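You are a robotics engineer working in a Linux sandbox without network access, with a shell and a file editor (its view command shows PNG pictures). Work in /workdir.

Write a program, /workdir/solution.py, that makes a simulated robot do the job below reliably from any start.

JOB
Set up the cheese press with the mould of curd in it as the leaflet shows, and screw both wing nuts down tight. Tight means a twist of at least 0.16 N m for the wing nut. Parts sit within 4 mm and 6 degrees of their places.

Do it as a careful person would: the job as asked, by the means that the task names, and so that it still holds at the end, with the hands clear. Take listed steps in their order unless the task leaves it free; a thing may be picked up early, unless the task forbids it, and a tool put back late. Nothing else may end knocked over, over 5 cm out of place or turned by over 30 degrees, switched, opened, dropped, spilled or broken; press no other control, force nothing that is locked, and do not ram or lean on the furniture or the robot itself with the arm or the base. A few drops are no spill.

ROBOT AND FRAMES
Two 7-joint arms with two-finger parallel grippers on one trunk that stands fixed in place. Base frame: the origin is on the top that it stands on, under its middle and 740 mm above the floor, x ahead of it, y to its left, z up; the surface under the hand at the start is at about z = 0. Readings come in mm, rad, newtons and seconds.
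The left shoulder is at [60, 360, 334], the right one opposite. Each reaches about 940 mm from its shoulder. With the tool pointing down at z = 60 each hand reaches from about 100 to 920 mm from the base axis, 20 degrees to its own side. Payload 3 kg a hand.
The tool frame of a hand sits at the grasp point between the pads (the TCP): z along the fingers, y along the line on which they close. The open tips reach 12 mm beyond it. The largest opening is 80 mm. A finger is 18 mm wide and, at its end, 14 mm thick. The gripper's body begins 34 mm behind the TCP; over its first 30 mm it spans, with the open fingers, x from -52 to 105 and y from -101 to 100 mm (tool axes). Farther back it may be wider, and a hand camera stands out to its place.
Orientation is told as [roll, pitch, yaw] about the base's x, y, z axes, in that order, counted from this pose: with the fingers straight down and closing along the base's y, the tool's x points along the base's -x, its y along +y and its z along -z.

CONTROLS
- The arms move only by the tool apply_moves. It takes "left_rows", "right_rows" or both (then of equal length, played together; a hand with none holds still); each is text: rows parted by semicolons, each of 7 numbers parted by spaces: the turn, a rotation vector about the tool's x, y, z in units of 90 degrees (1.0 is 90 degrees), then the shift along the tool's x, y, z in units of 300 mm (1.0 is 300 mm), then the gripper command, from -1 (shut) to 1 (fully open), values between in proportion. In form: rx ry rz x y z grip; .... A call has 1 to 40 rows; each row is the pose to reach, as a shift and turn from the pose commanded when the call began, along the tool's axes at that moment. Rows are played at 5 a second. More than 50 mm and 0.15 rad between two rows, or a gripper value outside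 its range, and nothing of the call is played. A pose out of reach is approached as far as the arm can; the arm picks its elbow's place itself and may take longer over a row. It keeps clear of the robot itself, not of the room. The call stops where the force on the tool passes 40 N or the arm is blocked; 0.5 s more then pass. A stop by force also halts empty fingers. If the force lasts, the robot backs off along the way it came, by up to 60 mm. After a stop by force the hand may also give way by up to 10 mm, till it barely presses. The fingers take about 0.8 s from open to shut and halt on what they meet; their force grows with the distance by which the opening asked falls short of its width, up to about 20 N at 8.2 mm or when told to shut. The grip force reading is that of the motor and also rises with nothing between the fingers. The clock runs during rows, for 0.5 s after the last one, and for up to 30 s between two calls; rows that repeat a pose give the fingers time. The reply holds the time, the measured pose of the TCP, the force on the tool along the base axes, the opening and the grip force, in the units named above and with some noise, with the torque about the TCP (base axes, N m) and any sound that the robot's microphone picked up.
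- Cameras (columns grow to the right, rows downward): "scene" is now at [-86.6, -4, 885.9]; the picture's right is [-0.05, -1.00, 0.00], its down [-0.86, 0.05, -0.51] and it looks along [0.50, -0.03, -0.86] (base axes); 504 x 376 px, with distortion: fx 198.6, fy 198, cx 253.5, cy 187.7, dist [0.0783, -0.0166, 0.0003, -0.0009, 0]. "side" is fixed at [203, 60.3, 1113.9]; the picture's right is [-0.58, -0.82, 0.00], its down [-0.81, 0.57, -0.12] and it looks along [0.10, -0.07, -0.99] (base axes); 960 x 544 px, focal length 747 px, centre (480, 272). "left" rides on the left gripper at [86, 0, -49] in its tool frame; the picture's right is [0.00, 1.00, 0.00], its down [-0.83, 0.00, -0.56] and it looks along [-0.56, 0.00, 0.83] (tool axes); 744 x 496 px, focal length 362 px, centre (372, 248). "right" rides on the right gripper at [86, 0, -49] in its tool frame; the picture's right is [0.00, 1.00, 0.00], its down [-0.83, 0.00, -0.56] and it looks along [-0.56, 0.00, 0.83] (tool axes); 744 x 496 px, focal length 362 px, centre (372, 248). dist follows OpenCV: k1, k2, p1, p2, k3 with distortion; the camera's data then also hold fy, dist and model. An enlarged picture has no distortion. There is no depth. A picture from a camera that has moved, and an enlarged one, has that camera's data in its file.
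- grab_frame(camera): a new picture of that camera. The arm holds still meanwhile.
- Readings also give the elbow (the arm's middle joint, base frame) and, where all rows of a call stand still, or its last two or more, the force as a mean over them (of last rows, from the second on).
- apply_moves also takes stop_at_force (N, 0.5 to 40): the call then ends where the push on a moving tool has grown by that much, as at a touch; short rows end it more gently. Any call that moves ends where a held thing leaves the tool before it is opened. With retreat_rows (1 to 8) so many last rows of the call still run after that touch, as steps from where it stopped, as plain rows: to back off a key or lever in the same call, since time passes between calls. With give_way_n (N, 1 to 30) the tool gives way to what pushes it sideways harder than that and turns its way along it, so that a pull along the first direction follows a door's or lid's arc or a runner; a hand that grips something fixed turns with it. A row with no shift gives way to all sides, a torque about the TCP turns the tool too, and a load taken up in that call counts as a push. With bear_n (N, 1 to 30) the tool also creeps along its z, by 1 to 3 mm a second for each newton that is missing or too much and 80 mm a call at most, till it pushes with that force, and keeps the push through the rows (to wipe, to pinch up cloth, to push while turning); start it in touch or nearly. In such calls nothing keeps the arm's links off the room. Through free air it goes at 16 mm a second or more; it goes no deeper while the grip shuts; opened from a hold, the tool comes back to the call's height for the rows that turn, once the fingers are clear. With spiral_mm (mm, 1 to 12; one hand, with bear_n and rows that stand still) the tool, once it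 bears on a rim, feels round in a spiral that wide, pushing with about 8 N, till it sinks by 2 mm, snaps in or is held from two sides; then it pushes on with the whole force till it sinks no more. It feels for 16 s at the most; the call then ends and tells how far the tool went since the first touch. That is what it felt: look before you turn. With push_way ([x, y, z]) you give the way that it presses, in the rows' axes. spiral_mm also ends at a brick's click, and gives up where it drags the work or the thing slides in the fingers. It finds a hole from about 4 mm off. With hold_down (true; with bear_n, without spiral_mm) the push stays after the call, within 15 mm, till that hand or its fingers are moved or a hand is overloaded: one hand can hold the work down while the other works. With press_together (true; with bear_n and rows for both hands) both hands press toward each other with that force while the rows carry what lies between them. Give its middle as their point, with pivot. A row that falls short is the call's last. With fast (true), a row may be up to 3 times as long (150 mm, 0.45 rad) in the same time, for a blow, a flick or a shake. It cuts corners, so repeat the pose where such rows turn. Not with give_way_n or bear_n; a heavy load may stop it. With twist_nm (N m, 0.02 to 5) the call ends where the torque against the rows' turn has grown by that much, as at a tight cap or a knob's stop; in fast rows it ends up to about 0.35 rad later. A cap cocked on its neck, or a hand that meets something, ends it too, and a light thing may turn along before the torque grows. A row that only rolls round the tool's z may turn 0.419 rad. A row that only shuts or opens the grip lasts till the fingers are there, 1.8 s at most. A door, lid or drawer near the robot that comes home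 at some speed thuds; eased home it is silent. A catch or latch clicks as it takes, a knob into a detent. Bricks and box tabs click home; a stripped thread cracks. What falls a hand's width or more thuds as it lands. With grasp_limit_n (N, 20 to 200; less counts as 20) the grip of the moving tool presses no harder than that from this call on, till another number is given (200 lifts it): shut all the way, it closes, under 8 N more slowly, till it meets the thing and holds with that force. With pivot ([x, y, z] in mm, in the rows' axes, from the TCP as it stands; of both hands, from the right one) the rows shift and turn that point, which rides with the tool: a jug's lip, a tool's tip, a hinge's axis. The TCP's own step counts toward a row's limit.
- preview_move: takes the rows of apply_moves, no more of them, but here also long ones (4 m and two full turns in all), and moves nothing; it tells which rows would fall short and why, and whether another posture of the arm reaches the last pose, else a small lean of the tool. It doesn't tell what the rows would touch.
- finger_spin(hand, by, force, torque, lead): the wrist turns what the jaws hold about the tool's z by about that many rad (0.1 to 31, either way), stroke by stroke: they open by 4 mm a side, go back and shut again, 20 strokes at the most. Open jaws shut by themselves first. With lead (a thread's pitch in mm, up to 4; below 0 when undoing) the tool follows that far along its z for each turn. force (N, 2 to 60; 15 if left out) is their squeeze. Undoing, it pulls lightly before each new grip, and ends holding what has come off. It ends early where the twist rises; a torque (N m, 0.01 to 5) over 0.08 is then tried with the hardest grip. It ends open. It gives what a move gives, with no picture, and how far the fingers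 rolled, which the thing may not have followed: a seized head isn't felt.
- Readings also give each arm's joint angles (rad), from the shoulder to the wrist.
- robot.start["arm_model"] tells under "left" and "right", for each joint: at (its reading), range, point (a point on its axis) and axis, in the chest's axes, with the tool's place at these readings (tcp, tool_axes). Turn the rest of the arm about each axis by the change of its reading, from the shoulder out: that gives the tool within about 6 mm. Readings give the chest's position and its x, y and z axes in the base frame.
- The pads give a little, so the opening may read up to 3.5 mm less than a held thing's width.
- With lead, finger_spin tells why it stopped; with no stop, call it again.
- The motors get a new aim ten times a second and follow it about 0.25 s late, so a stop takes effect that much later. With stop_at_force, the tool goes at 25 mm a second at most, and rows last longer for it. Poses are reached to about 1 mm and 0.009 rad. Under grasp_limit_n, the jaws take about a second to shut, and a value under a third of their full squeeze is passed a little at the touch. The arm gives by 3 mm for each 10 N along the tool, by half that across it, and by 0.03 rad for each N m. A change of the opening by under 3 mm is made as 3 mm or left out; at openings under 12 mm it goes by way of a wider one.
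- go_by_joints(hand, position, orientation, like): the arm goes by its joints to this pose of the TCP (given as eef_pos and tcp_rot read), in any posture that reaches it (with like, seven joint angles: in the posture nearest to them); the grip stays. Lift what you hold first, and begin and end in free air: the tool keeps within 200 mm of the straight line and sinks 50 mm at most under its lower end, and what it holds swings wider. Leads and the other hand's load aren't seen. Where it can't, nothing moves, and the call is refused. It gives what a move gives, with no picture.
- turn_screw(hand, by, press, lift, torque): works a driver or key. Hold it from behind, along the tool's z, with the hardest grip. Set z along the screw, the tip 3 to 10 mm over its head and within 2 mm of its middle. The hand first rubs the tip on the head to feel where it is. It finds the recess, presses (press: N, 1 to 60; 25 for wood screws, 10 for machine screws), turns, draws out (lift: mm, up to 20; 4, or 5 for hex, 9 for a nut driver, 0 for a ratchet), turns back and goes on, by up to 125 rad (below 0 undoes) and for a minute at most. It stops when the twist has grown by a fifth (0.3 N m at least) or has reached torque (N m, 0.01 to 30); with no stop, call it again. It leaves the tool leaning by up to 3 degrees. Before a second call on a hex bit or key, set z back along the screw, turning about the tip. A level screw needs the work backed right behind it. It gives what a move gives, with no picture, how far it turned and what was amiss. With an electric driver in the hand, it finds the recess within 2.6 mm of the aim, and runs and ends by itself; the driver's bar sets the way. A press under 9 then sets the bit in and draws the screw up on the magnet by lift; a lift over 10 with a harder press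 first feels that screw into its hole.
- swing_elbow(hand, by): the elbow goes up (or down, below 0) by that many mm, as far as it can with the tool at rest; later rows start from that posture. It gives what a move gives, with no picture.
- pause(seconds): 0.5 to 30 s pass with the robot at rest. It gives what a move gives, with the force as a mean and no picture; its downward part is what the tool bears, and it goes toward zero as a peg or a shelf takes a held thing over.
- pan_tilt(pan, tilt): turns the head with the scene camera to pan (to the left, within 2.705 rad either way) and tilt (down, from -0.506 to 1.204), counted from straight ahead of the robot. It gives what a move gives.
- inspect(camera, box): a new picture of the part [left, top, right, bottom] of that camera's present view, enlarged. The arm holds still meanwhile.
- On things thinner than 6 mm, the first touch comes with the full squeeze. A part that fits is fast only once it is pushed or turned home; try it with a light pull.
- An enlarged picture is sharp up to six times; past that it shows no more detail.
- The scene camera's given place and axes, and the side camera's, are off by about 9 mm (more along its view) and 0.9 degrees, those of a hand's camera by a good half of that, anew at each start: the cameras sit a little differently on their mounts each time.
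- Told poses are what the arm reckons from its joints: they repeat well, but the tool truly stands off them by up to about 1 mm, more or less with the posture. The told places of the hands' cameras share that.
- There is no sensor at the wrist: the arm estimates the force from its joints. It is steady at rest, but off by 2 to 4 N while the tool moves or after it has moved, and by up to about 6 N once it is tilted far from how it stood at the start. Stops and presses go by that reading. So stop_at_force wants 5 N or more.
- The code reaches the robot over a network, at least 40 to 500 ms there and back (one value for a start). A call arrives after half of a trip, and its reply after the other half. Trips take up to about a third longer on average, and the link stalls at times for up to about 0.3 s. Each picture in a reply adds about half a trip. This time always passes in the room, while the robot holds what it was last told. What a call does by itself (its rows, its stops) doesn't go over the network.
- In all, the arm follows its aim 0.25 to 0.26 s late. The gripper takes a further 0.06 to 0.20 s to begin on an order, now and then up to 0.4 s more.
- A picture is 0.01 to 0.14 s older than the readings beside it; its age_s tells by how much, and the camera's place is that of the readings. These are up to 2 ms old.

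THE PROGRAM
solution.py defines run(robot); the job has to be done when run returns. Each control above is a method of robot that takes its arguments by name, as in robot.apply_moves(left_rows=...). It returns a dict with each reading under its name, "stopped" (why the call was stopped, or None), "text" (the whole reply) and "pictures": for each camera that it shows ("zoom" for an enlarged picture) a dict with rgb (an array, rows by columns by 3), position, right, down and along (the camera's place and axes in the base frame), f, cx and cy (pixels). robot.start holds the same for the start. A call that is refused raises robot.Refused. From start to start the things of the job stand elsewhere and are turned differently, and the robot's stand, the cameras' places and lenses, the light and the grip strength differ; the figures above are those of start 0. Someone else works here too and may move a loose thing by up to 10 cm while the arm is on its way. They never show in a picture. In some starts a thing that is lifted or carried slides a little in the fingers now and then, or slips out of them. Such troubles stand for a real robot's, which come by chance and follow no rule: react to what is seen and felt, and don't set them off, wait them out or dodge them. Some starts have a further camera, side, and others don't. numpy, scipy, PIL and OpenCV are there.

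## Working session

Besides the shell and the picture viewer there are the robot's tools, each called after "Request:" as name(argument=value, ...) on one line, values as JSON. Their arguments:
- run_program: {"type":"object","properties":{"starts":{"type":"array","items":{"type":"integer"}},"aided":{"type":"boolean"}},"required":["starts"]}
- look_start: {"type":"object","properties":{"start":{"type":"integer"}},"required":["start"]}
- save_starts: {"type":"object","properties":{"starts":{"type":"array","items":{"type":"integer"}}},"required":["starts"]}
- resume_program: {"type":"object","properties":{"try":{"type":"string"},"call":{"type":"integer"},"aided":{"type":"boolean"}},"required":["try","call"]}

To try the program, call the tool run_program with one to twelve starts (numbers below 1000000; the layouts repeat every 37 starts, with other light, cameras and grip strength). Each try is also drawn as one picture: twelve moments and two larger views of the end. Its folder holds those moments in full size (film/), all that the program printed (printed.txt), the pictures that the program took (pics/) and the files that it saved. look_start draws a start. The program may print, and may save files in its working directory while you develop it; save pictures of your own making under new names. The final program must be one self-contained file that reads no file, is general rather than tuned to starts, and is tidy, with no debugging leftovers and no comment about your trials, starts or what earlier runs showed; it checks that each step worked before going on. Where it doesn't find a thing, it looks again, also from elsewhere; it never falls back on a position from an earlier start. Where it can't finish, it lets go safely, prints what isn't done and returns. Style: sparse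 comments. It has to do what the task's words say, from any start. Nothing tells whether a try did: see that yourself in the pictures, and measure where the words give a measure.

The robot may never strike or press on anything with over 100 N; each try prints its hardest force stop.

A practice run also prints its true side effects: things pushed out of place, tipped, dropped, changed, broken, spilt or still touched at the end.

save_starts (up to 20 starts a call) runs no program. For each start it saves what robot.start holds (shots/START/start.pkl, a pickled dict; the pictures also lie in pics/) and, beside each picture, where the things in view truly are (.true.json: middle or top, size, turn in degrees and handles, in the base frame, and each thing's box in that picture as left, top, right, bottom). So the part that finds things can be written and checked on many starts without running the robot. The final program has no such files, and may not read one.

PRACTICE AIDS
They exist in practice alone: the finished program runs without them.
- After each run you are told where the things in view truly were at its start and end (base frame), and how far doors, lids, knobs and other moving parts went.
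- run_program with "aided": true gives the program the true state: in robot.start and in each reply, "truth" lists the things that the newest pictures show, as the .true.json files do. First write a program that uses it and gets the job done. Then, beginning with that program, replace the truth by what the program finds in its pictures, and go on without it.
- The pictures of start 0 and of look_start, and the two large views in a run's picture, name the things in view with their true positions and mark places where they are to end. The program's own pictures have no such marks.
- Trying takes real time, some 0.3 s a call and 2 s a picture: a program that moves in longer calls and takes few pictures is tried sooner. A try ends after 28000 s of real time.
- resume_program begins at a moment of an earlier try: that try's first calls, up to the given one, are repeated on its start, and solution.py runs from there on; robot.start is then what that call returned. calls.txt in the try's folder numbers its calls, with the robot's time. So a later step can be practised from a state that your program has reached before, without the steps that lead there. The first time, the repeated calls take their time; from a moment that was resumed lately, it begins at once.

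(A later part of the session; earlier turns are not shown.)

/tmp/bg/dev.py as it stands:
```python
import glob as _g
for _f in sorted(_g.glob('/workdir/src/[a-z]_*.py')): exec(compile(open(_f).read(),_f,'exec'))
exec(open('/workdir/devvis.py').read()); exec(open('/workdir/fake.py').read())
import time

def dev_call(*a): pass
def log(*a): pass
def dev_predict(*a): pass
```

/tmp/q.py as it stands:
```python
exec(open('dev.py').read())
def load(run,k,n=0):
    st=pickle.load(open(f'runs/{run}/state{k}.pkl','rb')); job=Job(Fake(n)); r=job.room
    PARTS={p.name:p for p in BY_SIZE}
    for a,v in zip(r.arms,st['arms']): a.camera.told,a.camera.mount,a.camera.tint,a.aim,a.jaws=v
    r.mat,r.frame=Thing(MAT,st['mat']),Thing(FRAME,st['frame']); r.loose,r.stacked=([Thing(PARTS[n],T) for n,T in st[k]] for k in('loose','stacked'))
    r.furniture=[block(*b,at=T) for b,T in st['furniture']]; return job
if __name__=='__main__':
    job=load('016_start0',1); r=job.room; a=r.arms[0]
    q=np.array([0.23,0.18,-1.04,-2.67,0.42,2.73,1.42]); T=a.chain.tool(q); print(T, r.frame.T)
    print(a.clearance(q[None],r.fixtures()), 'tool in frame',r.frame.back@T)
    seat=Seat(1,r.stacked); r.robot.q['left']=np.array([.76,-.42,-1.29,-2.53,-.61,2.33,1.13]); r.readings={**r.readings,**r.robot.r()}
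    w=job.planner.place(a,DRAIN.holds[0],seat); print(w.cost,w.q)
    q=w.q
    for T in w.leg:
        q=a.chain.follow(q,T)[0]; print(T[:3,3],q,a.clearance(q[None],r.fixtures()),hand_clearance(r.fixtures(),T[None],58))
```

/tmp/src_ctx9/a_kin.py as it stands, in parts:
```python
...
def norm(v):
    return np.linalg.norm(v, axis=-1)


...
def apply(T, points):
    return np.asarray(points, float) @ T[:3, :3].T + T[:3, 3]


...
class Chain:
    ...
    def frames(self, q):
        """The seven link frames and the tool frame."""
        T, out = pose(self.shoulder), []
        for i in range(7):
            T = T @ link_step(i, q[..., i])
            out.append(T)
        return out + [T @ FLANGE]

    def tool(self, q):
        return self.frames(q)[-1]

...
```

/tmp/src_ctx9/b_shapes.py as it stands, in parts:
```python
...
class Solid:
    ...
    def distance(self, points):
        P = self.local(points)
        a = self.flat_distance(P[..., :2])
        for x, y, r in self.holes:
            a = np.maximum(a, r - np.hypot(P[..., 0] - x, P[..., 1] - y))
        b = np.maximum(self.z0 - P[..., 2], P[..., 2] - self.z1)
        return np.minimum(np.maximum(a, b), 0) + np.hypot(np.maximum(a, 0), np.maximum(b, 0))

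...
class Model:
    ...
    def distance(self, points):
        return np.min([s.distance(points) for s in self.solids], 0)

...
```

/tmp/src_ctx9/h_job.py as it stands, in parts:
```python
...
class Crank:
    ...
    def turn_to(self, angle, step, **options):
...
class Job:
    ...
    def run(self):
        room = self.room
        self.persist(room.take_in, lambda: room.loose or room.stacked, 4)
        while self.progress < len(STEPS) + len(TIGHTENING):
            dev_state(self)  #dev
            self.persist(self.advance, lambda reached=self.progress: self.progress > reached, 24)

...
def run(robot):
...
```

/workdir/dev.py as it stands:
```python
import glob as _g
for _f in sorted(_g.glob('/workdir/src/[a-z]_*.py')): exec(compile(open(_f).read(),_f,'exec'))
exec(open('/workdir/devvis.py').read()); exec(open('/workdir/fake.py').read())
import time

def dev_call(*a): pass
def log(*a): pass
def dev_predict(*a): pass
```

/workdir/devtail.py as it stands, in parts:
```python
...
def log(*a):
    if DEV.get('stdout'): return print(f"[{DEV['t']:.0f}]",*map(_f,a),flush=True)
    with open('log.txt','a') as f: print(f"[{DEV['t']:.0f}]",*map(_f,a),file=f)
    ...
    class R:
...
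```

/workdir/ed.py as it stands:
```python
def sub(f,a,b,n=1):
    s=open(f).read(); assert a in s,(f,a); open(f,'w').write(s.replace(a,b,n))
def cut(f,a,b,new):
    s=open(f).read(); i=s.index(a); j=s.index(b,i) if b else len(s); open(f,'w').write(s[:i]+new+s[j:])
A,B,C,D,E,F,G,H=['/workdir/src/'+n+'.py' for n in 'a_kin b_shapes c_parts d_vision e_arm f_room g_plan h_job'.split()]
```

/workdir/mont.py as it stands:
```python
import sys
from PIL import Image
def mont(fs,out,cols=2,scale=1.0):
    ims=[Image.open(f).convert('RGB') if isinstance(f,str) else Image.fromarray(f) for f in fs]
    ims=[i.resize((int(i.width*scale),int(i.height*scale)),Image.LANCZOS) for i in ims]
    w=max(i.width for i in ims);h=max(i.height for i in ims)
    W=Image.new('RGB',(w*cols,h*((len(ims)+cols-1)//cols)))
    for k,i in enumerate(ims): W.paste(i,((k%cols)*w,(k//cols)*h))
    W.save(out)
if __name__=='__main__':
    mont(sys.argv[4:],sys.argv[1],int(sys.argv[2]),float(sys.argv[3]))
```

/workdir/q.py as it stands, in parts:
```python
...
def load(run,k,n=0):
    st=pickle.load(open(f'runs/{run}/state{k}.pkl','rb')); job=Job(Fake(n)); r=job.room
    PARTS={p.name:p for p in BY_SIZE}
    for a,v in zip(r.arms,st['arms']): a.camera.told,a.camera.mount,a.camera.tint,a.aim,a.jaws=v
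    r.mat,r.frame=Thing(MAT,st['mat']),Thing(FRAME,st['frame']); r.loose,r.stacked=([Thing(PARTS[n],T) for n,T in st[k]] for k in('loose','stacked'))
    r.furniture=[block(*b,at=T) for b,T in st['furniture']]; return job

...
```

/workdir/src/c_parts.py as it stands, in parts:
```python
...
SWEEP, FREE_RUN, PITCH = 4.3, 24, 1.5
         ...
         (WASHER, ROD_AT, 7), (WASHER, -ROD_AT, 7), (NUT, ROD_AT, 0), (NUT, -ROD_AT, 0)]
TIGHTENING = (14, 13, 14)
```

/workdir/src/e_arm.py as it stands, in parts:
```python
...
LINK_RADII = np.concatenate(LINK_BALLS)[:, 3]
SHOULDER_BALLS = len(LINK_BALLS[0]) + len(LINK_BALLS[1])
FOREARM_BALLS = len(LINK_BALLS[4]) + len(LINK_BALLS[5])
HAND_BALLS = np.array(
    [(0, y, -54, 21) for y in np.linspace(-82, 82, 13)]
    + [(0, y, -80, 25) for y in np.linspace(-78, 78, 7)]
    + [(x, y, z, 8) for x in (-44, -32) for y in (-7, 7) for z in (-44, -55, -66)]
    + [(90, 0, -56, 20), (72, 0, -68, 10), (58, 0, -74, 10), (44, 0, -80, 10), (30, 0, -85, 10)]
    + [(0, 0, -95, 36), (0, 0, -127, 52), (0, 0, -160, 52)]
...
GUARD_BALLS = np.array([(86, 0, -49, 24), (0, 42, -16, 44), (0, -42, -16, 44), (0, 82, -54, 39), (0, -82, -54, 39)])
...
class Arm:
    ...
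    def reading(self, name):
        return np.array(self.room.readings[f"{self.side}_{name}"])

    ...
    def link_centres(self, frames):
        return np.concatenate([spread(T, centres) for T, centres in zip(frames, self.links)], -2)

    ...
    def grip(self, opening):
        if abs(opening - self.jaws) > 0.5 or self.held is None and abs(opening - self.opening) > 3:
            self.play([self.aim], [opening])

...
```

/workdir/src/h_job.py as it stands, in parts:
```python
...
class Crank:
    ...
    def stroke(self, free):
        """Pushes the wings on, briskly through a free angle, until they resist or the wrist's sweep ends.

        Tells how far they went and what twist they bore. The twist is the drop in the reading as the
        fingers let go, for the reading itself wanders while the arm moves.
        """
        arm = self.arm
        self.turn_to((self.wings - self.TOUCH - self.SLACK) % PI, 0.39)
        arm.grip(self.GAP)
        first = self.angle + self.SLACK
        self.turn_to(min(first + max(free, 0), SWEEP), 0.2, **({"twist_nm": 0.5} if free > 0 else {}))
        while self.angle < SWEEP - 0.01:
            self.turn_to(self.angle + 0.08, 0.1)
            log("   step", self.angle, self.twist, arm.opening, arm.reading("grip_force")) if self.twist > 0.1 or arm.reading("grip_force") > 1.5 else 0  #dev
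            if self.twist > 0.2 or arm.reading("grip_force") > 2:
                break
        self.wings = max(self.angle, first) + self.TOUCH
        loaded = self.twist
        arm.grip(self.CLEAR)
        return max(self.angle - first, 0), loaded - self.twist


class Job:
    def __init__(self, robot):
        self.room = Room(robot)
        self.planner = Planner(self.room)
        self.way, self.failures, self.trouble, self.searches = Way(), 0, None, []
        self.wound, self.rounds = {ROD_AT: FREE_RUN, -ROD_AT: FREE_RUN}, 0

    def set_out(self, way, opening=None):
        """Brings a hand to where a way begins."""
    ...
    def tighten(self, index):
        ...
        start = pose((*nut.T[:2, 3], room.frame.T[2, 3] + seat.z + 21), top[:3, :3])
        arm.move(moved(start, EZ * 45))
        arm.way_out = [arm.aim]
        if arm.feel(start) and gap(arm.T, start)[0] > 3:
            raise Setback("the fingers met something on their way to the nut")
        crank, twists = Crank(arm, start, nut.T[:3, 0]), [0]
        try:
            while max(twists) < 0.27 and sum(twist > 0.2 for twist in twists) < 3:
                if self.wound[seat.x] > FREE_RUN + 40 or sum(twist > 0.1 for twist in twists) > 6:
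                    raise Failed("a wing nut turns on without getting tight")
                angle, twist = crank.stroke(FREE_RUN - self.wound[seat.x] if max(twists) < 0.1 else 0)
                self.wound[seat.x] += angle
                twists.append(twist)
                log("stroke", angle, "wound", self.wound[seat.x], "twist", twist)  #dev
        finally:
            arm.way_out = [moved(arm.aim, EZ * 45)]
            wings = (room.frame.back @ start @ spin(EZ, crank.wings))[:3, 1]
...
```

```bash
cd /workdir; python3 - <<'E'
import sys
sys.path.insert(0,'/workdir')
from ed import *
cut(H,"        while self.angle < SWEEP - 0.01:","class Job:",'''        resists = False
        while self.angle < SWEEP - 0.01 and not resists:
            self.turn_to(self.angle + 0.08, 0.1)
            log("   step", self.angle, self.twist, arm.opening, arm.reading("grip_force")) if self.twist > 0.3 or arm.reading("grip_force") > 1.5 else 0  #dev
            resists = arm.reading("grip_force") > 2 or self.twist > 0.45
        self.wings = max(self.angle, first) + self.TOUCH
        loaded = self.twist
        arm.grip(self.CLEAR)
        return max(self.angle - first, 0), loaded - self.twist if resists else 0


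''')
sub(H,"sum(twist > 0.1 for twist in twists) > 6","sum(twist > 0.1 for twist in twists) > 9")
sub(C,"TIGHTENING = (14, 13, 14)","TIGHTENING = (14, 13, 14, 13)")
E
for s in 107 164 105; do echo == $s; sed -n '/=== STEP 9/,/pick spring/p' runs/048_start$s/log.txt | grep -v "^left\|^right\|^time\|^chest\|^head\|locate\|TEXT\|^righ" | cut -c1-200; done
```

```text
== 107
[662] === STEP 9 spring
[668]   s106 search 0.56/276 0.47
[673]   s109 search 0.52/279 0.43
[678]   drift right [ 0.62  0.76  0.78 -1.92 -0.47  2.55 -0.87] -> [ 0.65  0.85  0.73 -1.9  -0.5   2.62 -0.87] got [ 0.62  0.78  0.77 -1.92 -0.48  2.57 -0.87]
[678]   FELL SHORT (np.float64(29.42927634967554), np.float64(0.02001909348447034)) [ 0.62  0.78  0.77 -1.92 -0.48  2.57 -0.87] time: 677.8
[678] SETBACK the right arm stopped: it fell short
[686]   s113 search 0.55/285 0.44
[691]   FELL SHORT (np.float64(21.259782413547068), np.float64(0.010392520585771907)) [ 0.65  0.76  0.72 -1.94 -0.4   2.63 -0.86] time: 691.3
[691] SETBACK the right arm stopped: it fell short
[696]   s115 search 0.49/282 0.41
[699]   s117 search 0.56/282 0.46
[707]   drift right [ 0.54  0.83  0.87 -1.86 -0.48  2.43 -1.14] -> [ 0.64  0.9   0.78 -1.83 -0.55  2.5  -1.08] got [ 0.57  0.86  0.84 -1.85 -0.51  2.45 -1.12]
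[707]   FELL SHORT (np.float64(33.483860600025416), np.float64(0.026831496580651735)) [ 0.57  0.86  0.84 -1.85 -0.51  2.45 -1.12] time: 707.2
[707] SETBACK the right arm stopped: it fell short
[716]   posture right [ 0.18 -0.12  0.29 -1.49 -0.16  1.48 -0.38] got [ 0.13 -0.12  0.34 -1.49 -0.16  1.48 -0.38]
[723]   posture left [ 0.18 -0.04 -0.53 -2.34 -1.8   2.71 -0.26] got [ 0.1  -0.04 -0.44 -2.33 -1.8   2.71 -0.27]
[723]   refused left [ 0.1  -0.04 -0.44 -2.33 -1.8   2.71 -0.27] [ 0.28  0.24 -0.79 -2.85 -2.7   3.56 -0.4 ] [-0.   -0.6   0.   -1.29  0.    0.99  0.  ]
[731]   drift left [ 0.1  -0.04 -0.44 -2.33 -1.8   2.71 -0.27] -> [ 0.54  0.32 -1.11 -2.89 -2.49  3.61 -0.66] got [ 0.46  0.27 -1.01 -2.86 -2.55  3.57 -0.56]
[731]   FELL SHORT (np.float64(11.495274518705251), np.float64(0.037034762237987746)) [ 0.46  0.27 -1.01 -2.86 -2.55  3.57 -0.56] time: 730.6
[731]   route left 2 0.30 direct 0.30
[731]   refused left [ 0.46  0.27 -1.01 -2.86 -2.55  3.57 -0.56] [ 0.44  0.25 -0.97 -2.86 -2.59  3.58 -0.49] [-0.   -0.6   0.   -1.29  0.    0.99  0.  ]
[733]   FELL SHORT (np.float64(3.670214387207352), np.float64(0.013956797814598257)) [ 0.47  0.27 -1.02 -2.86 -2.55  3.57 -0.55] time: 733.4
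[733]   route left 2 0.50 direct 0.30
[735]   refused left [ 0.49  0.15 -0.97 -2.86 -2.67  3.6  -0.26] [ 0.28  0.24 -0.79 -2.85 -2.7   3.56 -0.4 ] [-0.   -0.6   0.   -1.29  0.    0.99  0.  ]
[737]   drift left [ 0.49  0.15 -0.97 -2.86 -2.67  3.6  -0.26] -> [ 0.37  0.26 -0.9  -2.86 -2.64  3.57 -0.47] got [ 0.43  0.2  -0.94 -2.86 -2.65  3.59 -0.36]
[737]   FELL SHORT (np.float64(17.498319704249603), np.float64(0.07921925465547577)) [ 0.43  0.2  -0.94 -2.86 -2.65  3.59 -0.36] time: 736.6
[737]   refused left [ 0.43  0.2  -0.94 -2.86 -2.65  3.59 -0.36] [ 0.28  0.24 -0.79 -2.85 -2.7   3.56 -0.4 ] [-0.   -0.6   0.   -1.29  0.    0.99  0.  ]
[738]   drift left [ 0.43  0.2  -0.94 -2.86 -2.65  3.59 -0.36] -> [ 0.37  0.26 -0.9  -2.86 -2.64  3.57 -0.47] got [ 0.43  0.2  -0.94 -2.86 -2.65  3.59 -0.36]
[738]   FELL SHORT (np.float64(17.573774337865714), np.float64(0.07921925465547576)) [ 0.43  0.2  -0.94 -2.86 -2.65  3.59 -0.36] time: 738.0
[738] SETBACK the left arm doesn't get to where it should
[738]   route left 5 4.20 direct 3.90
[753]   drift left [-1.47  0.37  1.16 -2.83  2.64  3.58  1.  ] -> [-1.66  0.34  1.16 -2.88  2.6   3.58  0.87] got [-1.49  0.36  1.16 -2.84  2.64  3.58  0.99]
[753]   FELL SHORT (np.float64(37.00164047161033), np.float64(0.0022761736109266247)) [-1.49  0.36  1.16 -2.84  2.64  3.58  0.99] time: 753.2
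r
[759]   drift left [-1.47  0.36  1.15 -2.84  2.65  3.58  0.99] -> [-1.5   0.37  0.99 -2.88  2.48  3.52  0.97] got [-1.48  0.36  1.14 -2.84  2.63  3.57  0.99]
[759]   FELL SHORT (np.float64(48.26310787614867), np.float64(0.002276497775464579)) [-1.48  0.36  1.14 -2.84  2.63  3.57  0.99] time: 758.9
[759] SETBACK the left arm stopped: it fell short
[760]   route left 5 3.50 direct 3.30
[764]   posture left [-1.17  0.18  0.99 -2.46  2.07  2.95  0.77] got [-1.11  0.17  0.94 -2.46  2.04  2.94  0.81]
[786]   FELL SHORT (np.float64(22.436783431220764), np.float64(0.0027333026170551582)) [ 0.62  0.85  0.76 -1.85 -0.19  2.52 -1.46] time: 786.4

[786] SETBACK the right arm stopped: it fell short
[788]   route right 3 1.50 direct 1.10
[807]   s129 search 0.60/290 0.54
[810] pick spring right [162.13 279.81  21.03] tilt 0.02 pitch 51.00
== 164
[701] === STEP 9 spring
[708]   posture left [-0.32  0.03  0.4  -2.73  1.7   2.92  0.12] got [-0.09  0.03  0.17 -2.73  1.7   2.91  0.12]
[708]   refused left [-0.09  0.03  0.17 -2.73  1.7   2.91  0.12] [-0.39  0.23  0.73 -2.85  2.69  3.57  0.33] [ 0.01 -0.6  -0.   -1.3  -0.    1.    0.  ]
[708]   refused left [-0.09  0.03  0.17 -2.73  1.7   2.91  0.12] [-0.39  0.23  0.73 -2.85  2.69  3.57  0.33] [ 0.01 -0.6  -0.   -1.3  -0.    1.    0.  ]
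[708]   refused left [-0.09  0.03  0.17 -2.73  1.7   2.91  0.12] [-0.39  0.23  0.73 -2.85  2.69  3.57  0.33] [ 0.01 -0.6  -0.   -1.3  -0.    1.    0.  ]
[708]   refused left [-0.09  0.03  0.17 -2.73  1.7   2.91  0.12] [-0.39  0.23  0.73 -2.85  2.69  3.57  0.33] [ 0.01 -0.6  -0.   -1.3  -0.    1.    0.  ]
[708] SETBACK the left arm doesn't get to where it should
[719]   drift left [-0.06  0.21  0.49 -2.82  2.71  3.56  0.14] -> [ 0.18  0.28  0.51 -2.85  2.7   3.48  0.4 ] got [ 0.02  0.23  0.5  -2.84  2.7   3.53  0.23]
[719]   FELL SHORT (np.float64(33.64923911000386), np.float64(0.0019817280100136244)) [ 0.02  0.23  0.5  -2.84  2.7   3.53  0.23] time: 719.3
r
[719] SETBACK the left arm stopped: it fell short
[721]   route left 2 0.70 direct 0.70
[727]   drift left [-0.37  0.35  1.12 -2.83  2.69  3.57  0.97] -> [-0.54  0.32  1.12 -2.87  2.65  3.57  0.84] got [-0.47  0.34  1.13 -2.85  2.67  3.57  0.89]
[727]   FELL SHORT (np.float64(19.052773735968138), np.float64(0.002928084818666252)) [-0.47  0.34  1.13 -2.85  2.67  3.57  0.89] time: 727.1
rig
[735]   drift left [-0.36  0.35  1.12 -2.83  2.69  3.57  0.97] -> [-0.4   0.36  0.96 -2.88  2.53  3.51  0.94] got [-0.38  0.35  1.05 -2.85  2.62  3.54  0.95]
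[735]   FELL SHORT (np.float64(28.6319961843848), np.float64(0.00237713440345862)) [-0.38  0.35  1.05 -2.85  2.62  3.54  0.95] time: 734.6
r
[735] SETBACK the left arm stopped: it fell short
[737]   route left 4 2.90 direct 2.50
[760] pick spring left [176.68 414.26  16.45] tilt 0.00 pitch 51.00
== 105
[748] === STEP 9 spring
[755]   route right 4 2.20 direct 2.10
[762]   s98 search 0.62/260 0.51
[769]   s101 search 0.56/256 0.48
[773]   not free -8.20 [('wooden bar', np.float64(-8.202050706504622))]
[773] SETBACK the way to the spring isn't free
[774]   route right 2 0.40 direct 0.30
[779]   not free 6.28 []
[779] SETBACK the way to the spring isn't free
[779] SETBACK no arm can take the spring where it lies
[779]   route right 5 2.90 direct 2.10
[826]   posture left [ 0.53  0.07  0.   -1.83 -0.18  1.11 -0.08] got [ 0.59  0.07 -0.06 -1.83 -0.18  1.11 -0.08]
[846]   posture right [-0.63 -0.21  0.87 -2.07 -0.03  1.28 -0.46] got [-0.58 -0.2   0.82 -2.07 -0.03  1.28 -0.45]
[851]   posture right [ 0.01 -0.05 -0.38 -2.04  0.29  1.18  0.2 ] got [-0.04 -0.04 -0.33 -2.03  0.29  1.18  0.19]
[855] listed [('metal bar', [374.0, -41.0, 26.0]), ('washer', [309.0, -234.0, 23.0]), ('washer', [256.0, -235.0, 23.0]), ('spring', [182.0, 266.0, 16.0]), ('wing nut', [409.0, 514.0, 24.0]), ('wing nu
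[869]   route right 4 2.40 direct 1.80
[874]   posture right [ 0.46 -0.04 -0.16 -2.01 -0.04  1.92 -0.53] got [ 0.58 -0.04 -0.29 -2.01 -0.04  1.92 -0.53]
[879]   s104 search 0.59/261 0.49
[882]   not free 1.07 []
[882] SETBACK the way to the spring isn't free
[886]   not free 6.28 []
[886] SETBACK the way to the spring isn't free
[900] pick spring right [182.08 266.61  16.35] tilt 0.00 pitch -15.00
```

```bash
cd /workdir; cat src/d_vision.py
```

```text
# ---------------------------------------------------------------- pictures

# Hue (degrees), saturation and lightness beside the mat's, then the spread across the hue, along it and in lightness.
COLOURS = {"mat": (162, 0.13, 0, 0.035, 0.05, 0.3), "table": (-51, 0.5, 0.2, 0.035, 0.11, 0.4),
           "red wood": (-41, 0.53, 0.1, 0.04, 0.13, 0.35), "pale wood": (-57, 0.33, 0.5, 0.03, 0.06, 0.35),
           "brass": (-73, 0.68, -0.15, 0.09, 0.25, 0.55), "curd": (-80, 0.27, 0.5, 0.035, 0.06, 0.3),
           "blue": (143, 0.44, 0, 0.05, 0.14, 0.4), "green": (-144, 0.5, 0.1, 0.06, 0.13, 0.4),
           "red": (-6, 1.15, -0.8, 0.17, 0.4, 0.7), "white": (0, 0, 0.8, 0.035, 0.035, 0.3),
           "steel": (100, 0.02, 0.35, 0.035, 0.035, 0.3), "black": (120, 0.03, -0.65, 0.04, 0.04, 0.3)}
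GREY = np.array([0.12, -0.04, 0])
TONE_LOW, TONE_STEP, TONE_BINS = np.array([-0.9, -1.6, -2.2]), np.array([0.02, 0.02, 0.15]), (140, 115, 25)


def tones(rgb):
    red, green, blue = np.moveaxis(np.log(rgb + np.float32(4)), -1, 0)
    return np.stack([red - green, blue - green, green], -1)


def colour_tables():
    """For each colour, the chance that a pixel of a given tone shows it."""
    tone = np.indices(TONE_BINS).reshape(3, -1).T * TONE_STEP + TONE_LOW - GREY
    density = {}
    for name, (hue, saturation, lightness, across, along, light) in COLOURS.items():
        miss = (tone @ turn(EZ * np.radians(hue)) - (saturation, 0, lightness)) / (along, across, light)
        density[name] = (1 + (miss ** 2).sum(1) / 8) ** -5.5 / (along * across * light)
    total = sum(density.values()) + 1
    return {name: (value / total).astype(np.float32) for name, value in density.items()}


COLOUR_TABLES = colour_tables()


class Camera:
    """Where a camera sits on its hand, and in what tone it shows the mat."""

    def __init__(self, mount):
        self.told = self.mount = mount
        self.tint = np.array([-0.13, 0.06, 4.37])

    def balance(self, views, mat):
        points, seen = apply(mat.T, np.mgrid[-140:141:10, -400:401:10, MAT_TOP:MAT_TOP + 1].reshape(3, -1).T), []
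        for view in views:
            uv = view.project(points)[0]
            if view.camera is self:
                seen += list(tones(sample(view.smooth(0.7), uv[None])[0, view.shows(uv)]))
        for tolerance in (0.15, 0.08, 0.05):
            alike = [tone for tone in seen if norm((tone - self.tint) * (1, 1, 0.15)) < tolerance]
            self.tint = np.median(alike + [self.tint], 0)


class View:
    """A picture from a hand's camera, and whatever of the hand was in its way."""

    def __init__(self, picture, tool, camera, blockers=()):
        self.picture, self.tool, self.camera, self.blockers = picture, tool, camera, list(blockers)
        self.rgb, self.f = picture["rgb"], picture["f"]
        self.centre = np.array([picture["cx"], picture["cy"]]) - 0.5
        self.size = np.array(self.rgb.shape[1::-1])
        self.cache = {}

    @property
    def T(self):
        return self.tool @ self.camera.mount

    @property
    def eye(self):
        return self.T[:3, 3]

    def project(self, points):
        P = (points - self.eye) @ self.T[:3, :3]
        depth = np.maximum(P[..., 2], 1e-3)
        return P[..., :2] * self.f / depth[..., None] + self.centre, depth

    def shows(self, uv, border=2):
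        return ((uv >= border) & (uv <= self.size - 1 - border)).all(-1)

    def rays(self, uv):
        uv = (np.asarray(uv, float) - self.centre) / self.f
        return unit(np.concatenate([uv, np.ones_like(uv[..., :1])], -1)) @ self.T[:3, :3].T

    def at_height(self, uv, z):
        d = self.rays(uv)
        return self.eye + d * ((z - self.eye[2]) / np.minimum(d[..., 2], -1e-3))[..., None]

    def hidden(self, points, others=()):
        out = np.zeros(len(points), bool)
        for thing in [*self.blockers, *others] if len(points) else []:
            out |= thing.hides(points, self.eye)
        return out

    def smooth(self, blur):
        level = int(max(round(2 * np.log2(blur / 0.7)), 0))
        if level not in self.cache:
            self.cache[level] = cv2.GaussianBlur(self.rgb.astype(np.float32), (0, 0), 0.7 * 2 ** (level / 2))
        return self.cache[level]

    def from_hand(self):
        """The same picture in the axes of the tool, for a look at what it holds."""
        return View(self.picture, np.eye(4), self.camera, [Thing(self.blockers[0].model)])

    def likeness(self, colour):
        """Two layers: how well each pixel matches the colour, and whether it counts."""
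        key = (colour, *self.camera.tint)
        if key not in self.cache:
            bins = np.rint((tones(self.smooth(0.7)) - self.camera.tint - TONE_LOW) / TONE_STEP).astype(int)
            table = sum(COLOUR_TABLES[name] for name in colour.split(" or "))
            match = table[np.ravel_multi_index(np.moveaxis(bins, -1, 0), TONE_BINS, "clip")]
            clear = np.full(match.shape, 255, np.uint8)
            for thing in self.blockers:
                for solid in thing.model.solids:
                    uv = np.clip(self.project(apply(thing.T, solid.corners()))[0], -2e4, 2e4)
                    cv2.fillConvexPoly(clear, cv2.convexHull(uv.astype(np.int32)), 0)
            self.cache[key] = np.dstack([(match * clear).astype(np.uint8), clear])
        return self.cache[key]


def sample(image, uv, border=cv2.BORDER_REPLICATE):
    flat = np.clip(uv.reshape(len(uv), -1, 2), -1e4, 1e4).astype(np.float32)
    return cv2.remap(image, flat, None, cv2.INTER_LINEAR, borderMode=border).reshape(uv.shape[:-1] + image.shape[2:])


def share(colour, points, views):
    """How far the pictures agree that each point has the colour."""
    total = sum(sample(view.likeness(colour), view.project(points)[0], cv2.BORDER_CONSTANT) / np.float32(255)
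                for view in views)
    return total[..., 0] / np.maximum(total[..., 1], 0.5)


# ------------------------------------------------------------ edge fitting

TAPS = 14


def edge_peaks(view, uv, normal, step):
    """For each tap along each normal: the place (in taps) and weight of the nearest edge."""
    taps = np.arange(-TAPS - 2, TAPS + 3)
    tangent = normal[:, ::-1] * (1, -1)
    side = np.array([-1.5, 0, 1.5])[:, None, None] * tangent[:, None, None]
    grid = uv[:, None, None] + step * (side + taps[:, None] * normal[:, None, None])
    strip = sample(view.smooth(0.8 * step), grid)
    across = norm((strip[:, :, 2:] - strip[:, :, :-2]).mean(1))
    along = norm(strip[:, 2] - strip[:, 0])[:, 2:-2] * 2 / 3
    a, b, c = across[:, :-2], across[:, 1:-1], across[:, 2:]
    faint = 0.06 * (strip[:, 1, 2:-2].mean(-1) + 16)
    weight = (b * b / (b * b + 2 * along ** 2 + 1e-9)) ** 2 * b * b / (b * b + faint ** 2)
    peak = (b > a) & (b >= c) & (weight > 0.12)
    place = taps[2:-2] + 0.5 * (c - a) / np.maximum(2 * b - a - c, 1e-9)
    index = np.arange(2 * TAPS + 1)
    before = np.maximum.accumulate(np.where(peak, index, -99), 1)
    after = np.minimum.accumulate(np.where(peak, index, 199)[:, ::-1], 1)[:, ::-1]
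    nearest = np.clip(np.where(index - before <= after - index, before, after), 0, 2 * TAPS)
    return (np.take_along_axis(np.where(peak, place, 99), nearest, 1),
            np.take_along_axis(weight * peak, nearest, 1))


def edge_points(model, T, view, others, spacing):
    """Visible edge points: pixels, normals, and how they move with a shift and turn of the part."""
    P, D = model.edges(apply(inv(T), view.eye), spacing)
    P, D = apply(T, P), D @ T[:3, :3].T
    uv, depth = view.project(P)
    keep = view.shows(uv, 4) & (depth > 20) & (norm(np.cross(D, unit(P - view.eye))) > 0.2)
    keep[keep] = ~view.hidden(P[keep], others)
    P, D, uv, depth = P[keep], D[keep], uv[keep], depth[keep]
    tangent = unit(view.project(P + 0.05 * D)[0] - uv)
    normal = tangent[:, ::-1] * (1, -1)
    slope = np.column_stack([normal * view.f, -((uv - view.centre) * normal).sum(1)]) / depth[:, None]
    slope = slope @ view.T[:3, :3].T
    return uv, normal, np.hstack([slope, np.cross(P - apply(T, model.middle), slope)])


class Fit(Thing):
    """A thing as found: the share of its edges that the pictures show, and how firmly they fix its pose."""

    def __init__(self, model, T, support=0.0, count=0, firmness=np.zeros((6, 6))):
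        super().__init__(model, T)
        self.support, self.count, self.firmness = support, count, firmness


def nudge(model, T, delta):
    middle, R = apply(T, model.middle), turn(delta[3:])
    return pose(middle + delta[:3] - R @ middle, R) @ T


def fit(model, guess, views, shift, tilt, others=(), finest=0.15, starts=24, points=1.0, about=UPRIGHT):
    """Moves a model from its guessed pose until its edges lie on those in the pictures.

    shift (mm) and tilt (rad) tell how far off the guess may be, per axis or for all three;
    the tilt counts about the given axes.
    """
    sigma = np.concatenate([np.broadcast_to(shift, 3), np.broadcast_to(tilt, 3)]).astype(float)
    basis = block_diag(UPRIGHT, about)
    lever = np.repeat([1, 0.7 * model.reach], 3)
    spacing = (0.35 * model.reach ** 0.62 + 0.3) / points
    rng = np.random.default_rng(1)
    T, scope, last = guess, (sigma * lever).max(), False
    for _ in range(8):
        rows = []
        for view in views:
            uv, normal, J = edge_points(model, T, view, others, spacing)
            if len(uv) >= 8:
                scale = np.median(norm(J[:, :3]))
                step = max(max(scope * 2.4 / TAPS, finest) * scale, 0.7)
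                rows.append((J @ basis * sigma / step, *edge_peaks(view, uv, normal, step),
                             np.full(len(uv), step / scale)))
        if not rows:
            return Fit(model, T)
        J, place, weight, grain = (np.concatenate(a) for a in zip(*rows))
        done = offset(model, guess, T) @ basis / sigma
        x = rng.normal(size=(1 if last else starts, 6)) * np.minimum(scope / (sigma * lever), 1) * 0.8
        x[0] = 0
        trust = min(40 * len(rows) / len(J), 1)
        line = np.arange(len(J))
        for width in (1.6, 1.2, 1, 1) if last else (4, 3, 2.2, 1.6, 1.2, 1, 1):
            d = x @ J.T
            tap = np.clip(np.rint(d).astype(int) + TAPS, 0, 2 * TAPS)
            miss = place[line, tap] - d
            hit = weight[line, tap] * np.exp(-0.5 * (miss / width) ** 2)
            H = (J.T * (hit * trust)[:, None]) @ J + np.eye(6)
            x = x + np.linalg.solve(H, ((hit * trust * miss) @ J - x - done)[..., None])[..., 0]
        best = np.argmax(hit.sum(1) * trust - 0.25 * ((x + done) ** 2).sum(1))
        T = nudge(model, T, basis @ (x[best] * sigma))
        if last:
            break
        last = scope * 2.4 / TAPS <= grain.min() * 1.01 and grain.min() <= max(finest, 0.7 / scale) * 1.01
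        scope = max(scope * 0.3, 0.01)
    return Fit(model, T, hit[best].mean(), len(J), (H[best] - np.eye(6)) / np.outer(sigma, sigma))


def offset(model, T, new):
    return np.concatenate([apply(new, model.middle) - apply(T, model.middle), rotvec(new[:3, :3] @ T[:3, :3].T)])


def calibrate(cameras, views, things, doubt):
    """Corrects the cameras' mounts so that all pictures agree on the things, and tells where those then are.

    The first thing lies flat on the table.
    """
    size = 6 * (len(cameras) + len(things))
    seen = []
    for view, (k, thing) in itertools.product(views, enumerate(things)):
        found = fit(thing.model, thing.T, [view], doubt, doubt / 400, things[:k] + things[k + 1:], finest=0.4)
        if found.support > 0.35 and found.count > 30:
            R, A, m = view.T[:3, :3], np.zeros((6, size)), 6 * cameras.index(view.camera)
            A[:3, m:m + 3] = A[3:, m + 3:m + 6] = -R
            A[:3, m + 3:m + 6] = np.cross(thing.middle - view.eye, R, axis=0)
            A[:, 6 * (len(cameras) + k):][:, :6] = np.eye(6)
            slack = np.diag([0.4] * 3 + [0.002] * 3) ** 2
            firmness = np.linalg.solve(np.eye(6) + found.firmness @ slack, found.firmness)
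            seen.append((A, firmness, offset(thing.model, thing.T, found.T)))
    prior = np.array([6, 6, 6, 0.015, 0.015, 0.015] * len(cameras)
                     + [30, 30, 0.1, 1e-4, 1e-4, 0.1] + [30, 30, 30, 0.2, 0.2, 0.2] * (len(things) - 1)) ** -2.0
    x = np.zeros(size)
    for tolerance in (1e4, 300, 30, 8, 8, 8):
        H, g = np.diag(prior), np.zeros(size)
        for A, firmness, d in seen:
            weight = 1 / (1 + (d - A @ x) @ firmness @ (d - A @ x) / tolerance)
            H, g = H + weight * A.T @ firmness @ A, g + weight * A.T @ firmness @ d
        x = np.linalg.solve(H, g)
    x = x.reshape(-1, 6)
    for camera, d in zip(cameras, x):
        camera.mount = camera.mount @ pose(d[:3], turn(d[3:]))
    return [Thing(thing.model, nudge(thing.model, thing.T, d)) for thing, d in zip(things, x[len(cameras):])]


# ----------------------------------------------------------------- finding

def table_top(mat):
    """The corners of the stretch of table that is searched."""
    if mat is None:
        return np.array([[70, -680], [720, 680]])
    return np.array([[50, mat.middle[1] - 600], mat.middle[:2] + (350, 600)])


def ground(mat, points):
    """The height of the table or the mat under some points."""
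    if mat is None:
        return np.zeros(points.shape[:-1])
    return MAT_TOP * (abs(apply(mat.back, points)[..., :2]) < MAT.high[:2]).all(-1)


def set_down(part, R, places, mat):
    """Poses at which the part, turned by R, rests with its middle over the places."""
    T = np.tile(np.eye(4), (len(places), 1, 1))
    T[:, :3, :3] = R
    T[:, :2, 3] = places[:, :2] - (T[:, :3, :3] @ part.middle)[:, :2]
    corners = spread(T, part.corners)
    T[:, 2, 3] = (ground(mat, corners) - corners[..., 2]).max(1) + part.low[2] * abs(T[:, 2, 2])
    return T


def attitudes(part):
    """The ways in which a part may lie, close enough together to search by."""
    count = int(2 * PI * part.reach / (3 + part.reach / 30)) // 2 * 2
    found = []
    for rest in part.rests:
        upright = rest[2, 2] > 0.99
        steps = 1 if upright and part.round else count // 2 if upright or part.round else count
        found += [turn(EZ * 2 * PI * k / count) @ rest for k in range(steps)]
    return np.array(found)


def likely_places(part, views, mat, bounds, obstacles, count):
    """Where the colours, seen from above, best match the part's footprint: pairs of place and attitude."""
    cell = np.clip(part.reach / 14, 2, 8)
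    border = part.reach + 2 * cell
    grid = np.stack(np.meshgrid(*[np.arange(a - border, b + border, cell) for a, b in bounds.T], [0],
                                indexing="ij"), -1)[:, :, 0]
    grid[..., 2] = ground(mat, grid) + part.level
    match = share(part.colour, grid, views).astype(np.float32)
    half, turned = int(border / cell), attitudes(part)
    score, best = np.zeros(match.shape), np.zeros(match.shape, int)
    for k, R in enumerate(turned):
        inside = np.zeros((2 * half + 1,) * 2, np.uint8)
        for solid in part.solids:
            outline = ((solid.corners() - part.middle) @ R.T)[:, 1::-1] / cell + half
            cv2.fillConvexPoly(inside, cv2.convexHull(np.rint(outline * 16).astype(np.int32)), 1, shift=4)
        around = cv2.dilate(inside, np.ones((7, 7), np.uint8)) - cv2.dilate(inside, np.ones((3, 3), np.uint8))
        new = cv2.filter2D(match, -1, inside / inside.sum() - 0.8 * around / around.sum())
        best[new > score] = k
        score = np.maximum(score, new)
    found = []
    score[((grid[..., :2] < bounds[0]) | (grid[..., :2] > bounds[1])).any(-1)] = 0
    while len(found) < count and score.max() > max([0.04] + [0.3 * f[0] for f in found]):
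        peak = np.unravel_index(np.argmax(score), score.shape)
        if clearance(obstacles, grid[peak][None], 0) > 4:
            found.append((score[peak], grid[peak], turned[best[peak]]))
        score[norm(grid[..., :2] - grid[peak][:2]) < min(part.reach, 60)] = 0
    return [f[1:] for f in found]


def resting_poses(part, R, place, mat):
    """The level pose at a place and, over the mat's edge, the lowest leaning one."""
    level = set_down(part, R, place[None], mat)[0]
    if part.tilt < 0.1:
        return [moved(level, EZ * height) for height in {0, part.raised}]
    leans = [mat.T[:3, axis] * angle for axis in (0, 1) for angle in np.linspace(-0.3, 0.3, 21)]
    leaning = set_down(part, turn(leans) @ R, np.tile(place, (len(leans), 1)), mat)
    lowest = leaning[np.argmin(spread(leaning, part.middle[None])[:, 0, 2] - 12 * norm(np.array(leans)))]
    return [level, lowest] if lowest[2, 2] < 0.999 else [level]


def likely_poses(part, place, views, mat):
    """Poses near a place at which the part's body falls on its colour in all pictures."""
    rng, turned = np.random.default_rng(2), attitudes(part)
    T = set_down(part, turned, np.tile(place, (len(turned), 1)), mat)
    for scatter, keep in ((4, 24), (3, 16), (2, 12), (1.2, 12), (0.7, 12)):
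        step = rng.normal(size=(len(T), 60, 6)) * scatter * np.repeat([1, 0.8 / part.reach], 3)
        step[:, 0] = 0
        R = turn(step[..., 3:].reshape(-1, 3)) @ np.repeat(T[:, :3, :3], 60, 0)
        places = spread(T, part.middle[None]) + step[..., :3]
        tried = set_down(part, R, places.reshape(-1, 3), mat).reshape(len(T), 60, 4, 4)
        score = np.array([share(part.colour, spread(some, part.body), views).mean(-1) for some in tried])
        order = np.argsort(-score.max(1))[:keep]
        T = tried[order, score.argmax(1)[order]]
    found = []
    for candidate in T:
        if all(part.apart(candidate, other) > 6 for other in found):
            found.append(candidate)
    return found[:3]


def trust(thing, views, least=0.15):
    """How well a fit's edges and colour agree with the pictures. In shadow the colour tells little."""
    colour = share(thing.model.colour, apply(thing.T, thing.model.body)[None], views).mean()
    return thing.support * np.sqrt(max(colour, least))


def levelled(part, T, mat, eye):
    """The pose at which a part stands or lies level; on the ground if that is known, along the line of sight."""
    z = T[:3, 2]
    T = nudge(part, T, np.r_[0, 0, 0, rotvec(swing(z, unit(z * (EZ if abs(z[2]) > 0.7 else EX + EY))))])
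    if mat is None or part.raised:
        return T
    sight = apply(T, part.middle) - eye
    drop = (set_down(part, T[:3, :3], (eye + sight)[None], mat)[0] - T)[2, 3]
    return moved(T, sight * drop / min(sight[2], -30))


def refit(thing, views, others, shift=2.5, tilt=0.06, mat=None, finest=0.15):
    """Fits a part afresh, as standing or lying level where the pictures allow that."""
    part = thing.model
    spins, roll = (4, 0.3) if part is SPRING else (1, tilt)

    def best_fit(guesses, shift, tilts):
        fits = [fit(part, T, views, shift, (*tilts, roll), others, finest, about=level_axes(T)) for T in guesses]
        return max(fits, key=lambda option: trust(option, views))

    guesses = [thing.T @ spin(EZ, k * PI / 2) for k in range(spins)]
    free = best_fit(guesses, shift, (tilt, tilt))
    pairs = [(T, levelled(part, T, mat, views[-1].eye)) for T in guesses + [free.T]]
    guesses = [level for T, level in pairs if gap(T, level)[1] < (0.45 if mat else 0.015 + 0.8 / part.reach)]
    if not guesses:
        return free
    yaw, rise = tilt if abs(guesses[0][2, 2]) < 0.7 else 1e-4, shift if mat is None or part.raised else 0.3
    level = best_fit(guesses, (shift, shift, rise), (yaw, 1e-4))
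    return level if trust(level, views) > 0.9 * trust(free, views) else free


def find(part, views, mat, count=1, near=None, others=(), avoid=(), doubt=0):
    """Up to so many parts of a kind that lie loose on the table, or near a place on it; the surest first."""
    found, bounds = [], table_top(mat)
    if near is not None:
        bounds = np.clip(near[:2] + [[-150], [150]], *bounds)
    for place, R in likely_places(part, views, mat, bounds, [*others, *avoid], count + 3):
        if len(part.rests) > 1:
            guesses = likely_poses(part, place, views, mat)
        else:
            guesses = resting_poses(part, R, place, mat)
        shift = 2 + part.reach / 25 + doubt
        tilt = np.minimum((0.1, 0.1, 0.1), (part.tilt, part.tilt, shift / part.reach))
        fits = [fit(part, T, views, shift, tilt, others, finest=0.3 + doubt / 4) for T in guesses]
        best = max(fits, key=lambda thing: trust(thing, views, 0))
        if len(part.rests) > 1:
            found.append(refit(best, views, others, shift / 2, 0.08, mat, 0.3))
        else:
            found.append(fit(part, best.T, views, shift / 2, tilt / 2, others, finest=0.3 + doubt / 4))
    kept = []
    for thing in sorted(found, key=lambda thing: -trust(thing, views, 0)):
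        sunk = clearance(others, apply(thing.T, part.body)[:, None], 0) < 0
        if trust(thing, views, 0) > 0.15 and sunk.mean() < 0.2 and all(norm(thing.middle - k.middle) > 15 for k in kept):
            kept.append(thing)
    return kept[:count]
```

```bash
cd /workdir; cat > /tmp/r39.py <<'E'
import sys,os,re,subprocess
os.chdir('/workdir')
__name__='x'
exec(open('/workdir/q.py').read())
job=load('048_start107',9,33); r=job.room
o=subprocess.run('grep -h -A1 "would meet the robot" runs/048*/log.txt runs/044*/log.txt | grep -v "^--"',shell=True,capture_output=True,text=True).stdout.splitlines()
for a,l in zip(o,o[1:]):
    if 'TEXT' not in a or 'FELL' not in l: continue
    arm=r.arms['right hand' in a]
    q=np.array(re.findall(r'\[([-\d. ]+)\] time',l)[0].split(),float)
    fr=arm.chain.frames(q); c=arm.link_centres(fr); hb=apply(fr[7],HAND_BALLS[:,:3]); g=apply(fr[7],GUARD_BALLS[:,:3])
    C=np.vstack([c,hb]); R=np.r_[LINK_RADII,HAND_BALLS[:,3]]; n=len(hb)+FOREARM_BALLS
    own=(norm(C[-n:,None]-c[None,:SHOULDER_BALLS])-R[-n:,None]-LINK_RADII[:SHOULDER_BALLS])
    i,j=np.unravel_index(own.argmin(),own.shape)
    fore=norm(hb[:,None]-c[None,14:22])-HAND_BALLS[:,3,None]-LINK_RADII[14:22]
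    k,m=np.unravel_index(fore.argmin(),fore.shape)
    foot=r.arms[0].foot.distance(g)-GUARD_BALLS[:,3]
    mast=r.stand[0].distance(C)-R; ft=r.stand[1].distance(C[SHOULDER_BALLS:])-R[SHOULDER_BALLS:]
    print(arm.side[0],fr[7][:3,3].round(),'own',round(own.min()),len(C)-n+i,j,'fore',round(fore.min()),k,m+14,'guard',foot.round(),g[:,2].round(),'mast',round(mast.min()),mast.argmin(),'stand',round(ft.min()),ft.argmin()+SHOULDER_BALLS,round(C[ft.argmin()+SHOULDER_BALLS,2]))
E
python3 /tmp/r39.py
```

```text
r [170. 275.  98.] own 184 18 8 fore 112 39 21 guard [124.  17.  19.  47.  50.] [122. 113. 113. 150. 150.] mast 84 21 stand 17 52 152
r [175. 274.  93.] own 183 18 8 fore 111 39 21 guard [128.  18.  27.  46.  61.] [115. 109. 108. 145. 144.] mast 84 21 stand 22 52 148
r [173. 277.  94.] own 190 18 8 fore 115 39 21 guard [124.  27.  11.  62.  36.] [117. 110. 109. 147. 146.] mast 103 21 stand 18 49 149
l [204. 318.  82.] own 46 27 5 fore 72 39 21 guard [131.  16.  40.  34.  76.] [111.  97.  97. 134. 134.] mast 192 5 stand 24 52 134
l [204. 317.  82.] own 45 27 5 fore 72 39 21 guard [131.  16.  41.  33.  76.] [111.  97.  97. 135. 134.] mast 192 5 stand 24 52 134
l [203. 329.  92.] own 45 52 0 fore 71 39 21 guard [125.   7.  42.  21.  80.] [119. 107. 108. 143. 146.] mast 191 5 stand 21 52 145
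l [203. 329.  92.] own 45 52 0 fore 71 39 21 guard [125.   7.  42.  21.  80.] [119. 107. 108. 143. 146.] mast 191 5 stand 21 52 145
l [197. 310.  83.] own 38 27 3 fore 72 39 21 guard [124.   5.  43.  18.  83.] [109.  99.  99. 136. 135.] mast 106 11 stand 23 52 137
l [197. 307.  81.] own 40 27 3 fore 72 39 21 guard [125.   6.  43.  20.  82.] [107.  96.  96. 133. 133.] mast 105 11 stand 24 52 135
r [172. 280.  84.] own 190 18 8 fore 113 39 21 guard [122.  28.   8.  69.  37.] [ 92.  98.  99. 132. 134.] mast 120 21 stand 23 49 142
l [199. 391.  75.] own 47 50 0 fore 75 39 21 guard [125.  41.   6.  80.  21.] [101.  91.  91. 128. 127.] mast 177 5 stand 20 49 129
l [172. 443.  83.] own 35 27 3 fore 72 39 21 guard [125.   7.  42.  22.  81.] [108.  98.  99. 134. 136.] mast 178 5 stand 16 52 137
l [175. 442.  74.] own 41 27 3 fore 74 39 21 guard [127.   9.  42.  24.  81.] [100.  89.  89. 126. 126.] mast 176 5 stand 17 52 127
l [264. 353.  70.] own 40 42 0 fore 78 39 21 guard [113. 117.  33. 162.  -2.] [ 83.  85.  84. 120. 119.] mast 224 5 stand 16 29 119
l [264. 353.  70.] own 40 42 0 fore 78 39 21 guard [113. 117.  33. 162.  -2.] [ 83.  85.  84. 120. 119.] mast 224 5 stand 16 29 119
l [264. 353.  70.] own 40 42 0 fore 78 39 21 guard [113. 117.  33. 162.  -2.] [ 83.  85.  84. 120. 119.] mast 224 5 stand 16 29 119
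l [264. 353.  70.] own 40 42 0 fore 78 39 21 guard [113. 117.  33. 162.  -2.] [ 83.  85.  84. 120. 119.] mast 224 5 stand 16 29 119
```

```bash
cd /workdir; cat >> /tmp/r39.py <<'E'
print()
for a,l in zip(o,o[1:]):
    if 'TEXT' not in a or 'FELL' not in l: continue
    arm=r.arms['right hand' in a]
    q=np.array(re.findall(r'\[([-\d. ]+)\] time',l)[0].split(),float); T=arm.chain.tool(q)
    print(re.findall(r'short by ([\d.]+)',a)[0],[(round(norm(P[:2]-(65,354))),round(P[2])) for P in apply(T,[(-30,0,-40),(-40,0,-40),(-40,0,-55),(-40,0,-70),(-20,0,-55)])])
E
python3 /tmp/r39.py | tail -17; grep -h "pick spring" runs/04[3-8]*/log.txt | awk '$NF<-5' | cut -c1-90
```

```text
7.0 [(113, 144), (104, 147), (108, 162), (112, 176), (127, 156)]
3.0 [(119, 140), (110, 143), (114, 157), (118, 171), (133, 151)]
6.0 [(116, 141), (106, 144), (110, 158), (114, 173), (129, 153)]
11.0 [(124, 127), (115, 129), (118, 144), (121, 159), (136, 140)]
3.0 [(124, 127), (115, 130), (118, 144), (121, 159), (137, 140)]
3.0 [(122, 138), (114, 140), (117, 155), (120, 169), (134, 150)]
4.0 [(122, 138), (114, 140), (117, 155), (120, 169), (134, 150)]
5.0 [(123, 130), (115, 132), (118, 147), (122, 161), (135, 142)]
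4.0 [(123, 127), (115, 130), (118, 144), (122, 159), (135, 139)]
7.0 [(120, 133), (111, 137), (117, 151), (123, 164), (135, 142)]
4.0 [(122, 122), (114, 124), (117, 139), (120, 153), (134, 134)]
5.0 [(123, 129), (115, 132), (118, 146), (121, 161), (135, 141)]
4.0 [(124, 120), (115, 123), (119, 137), (122, 152), (136, 132)]
12.0 [(200, 118), (201, 122), (200, 136), (199, 150), (198, 128)]
3.0 [(200, 118), (201, 122), (200, 136), (199, 150), (198, 128)]
3.0 [(200, 118), (201, 122), (200, 136), (199, 150), (198, 128)]
3.0 [(200, 118), (201, 122), (200, 136), (199, 150), (198, 128)]
[698] pick spring left [266.23 433.43   9.19] tilt 90.01 pitch -39.00
[716] pick spring right [191.92 314.88  15.97] tilt 0.00 pitch -25.00
[810] pick spring left [344.53 486.4    9.34] tilt 89.89 pitch -50.00
[596] pick spring right [334.82 401.88  29.07] tilt 1.80 pitch -15.00
[789] pick spring left [303.51 336.79   9.25] tilt 89.99 pitch -40.00
[942] pick spring left [187.57 409.35  16.07] tilt 0.00 pitch -15.00
[900] pick spring right [182.08 266.61  16.35] tilt 0.00 pitch -15.00
[736] pick spring right [110.5  212.39  17.06] tilt 1.76 pitch -25.00
```

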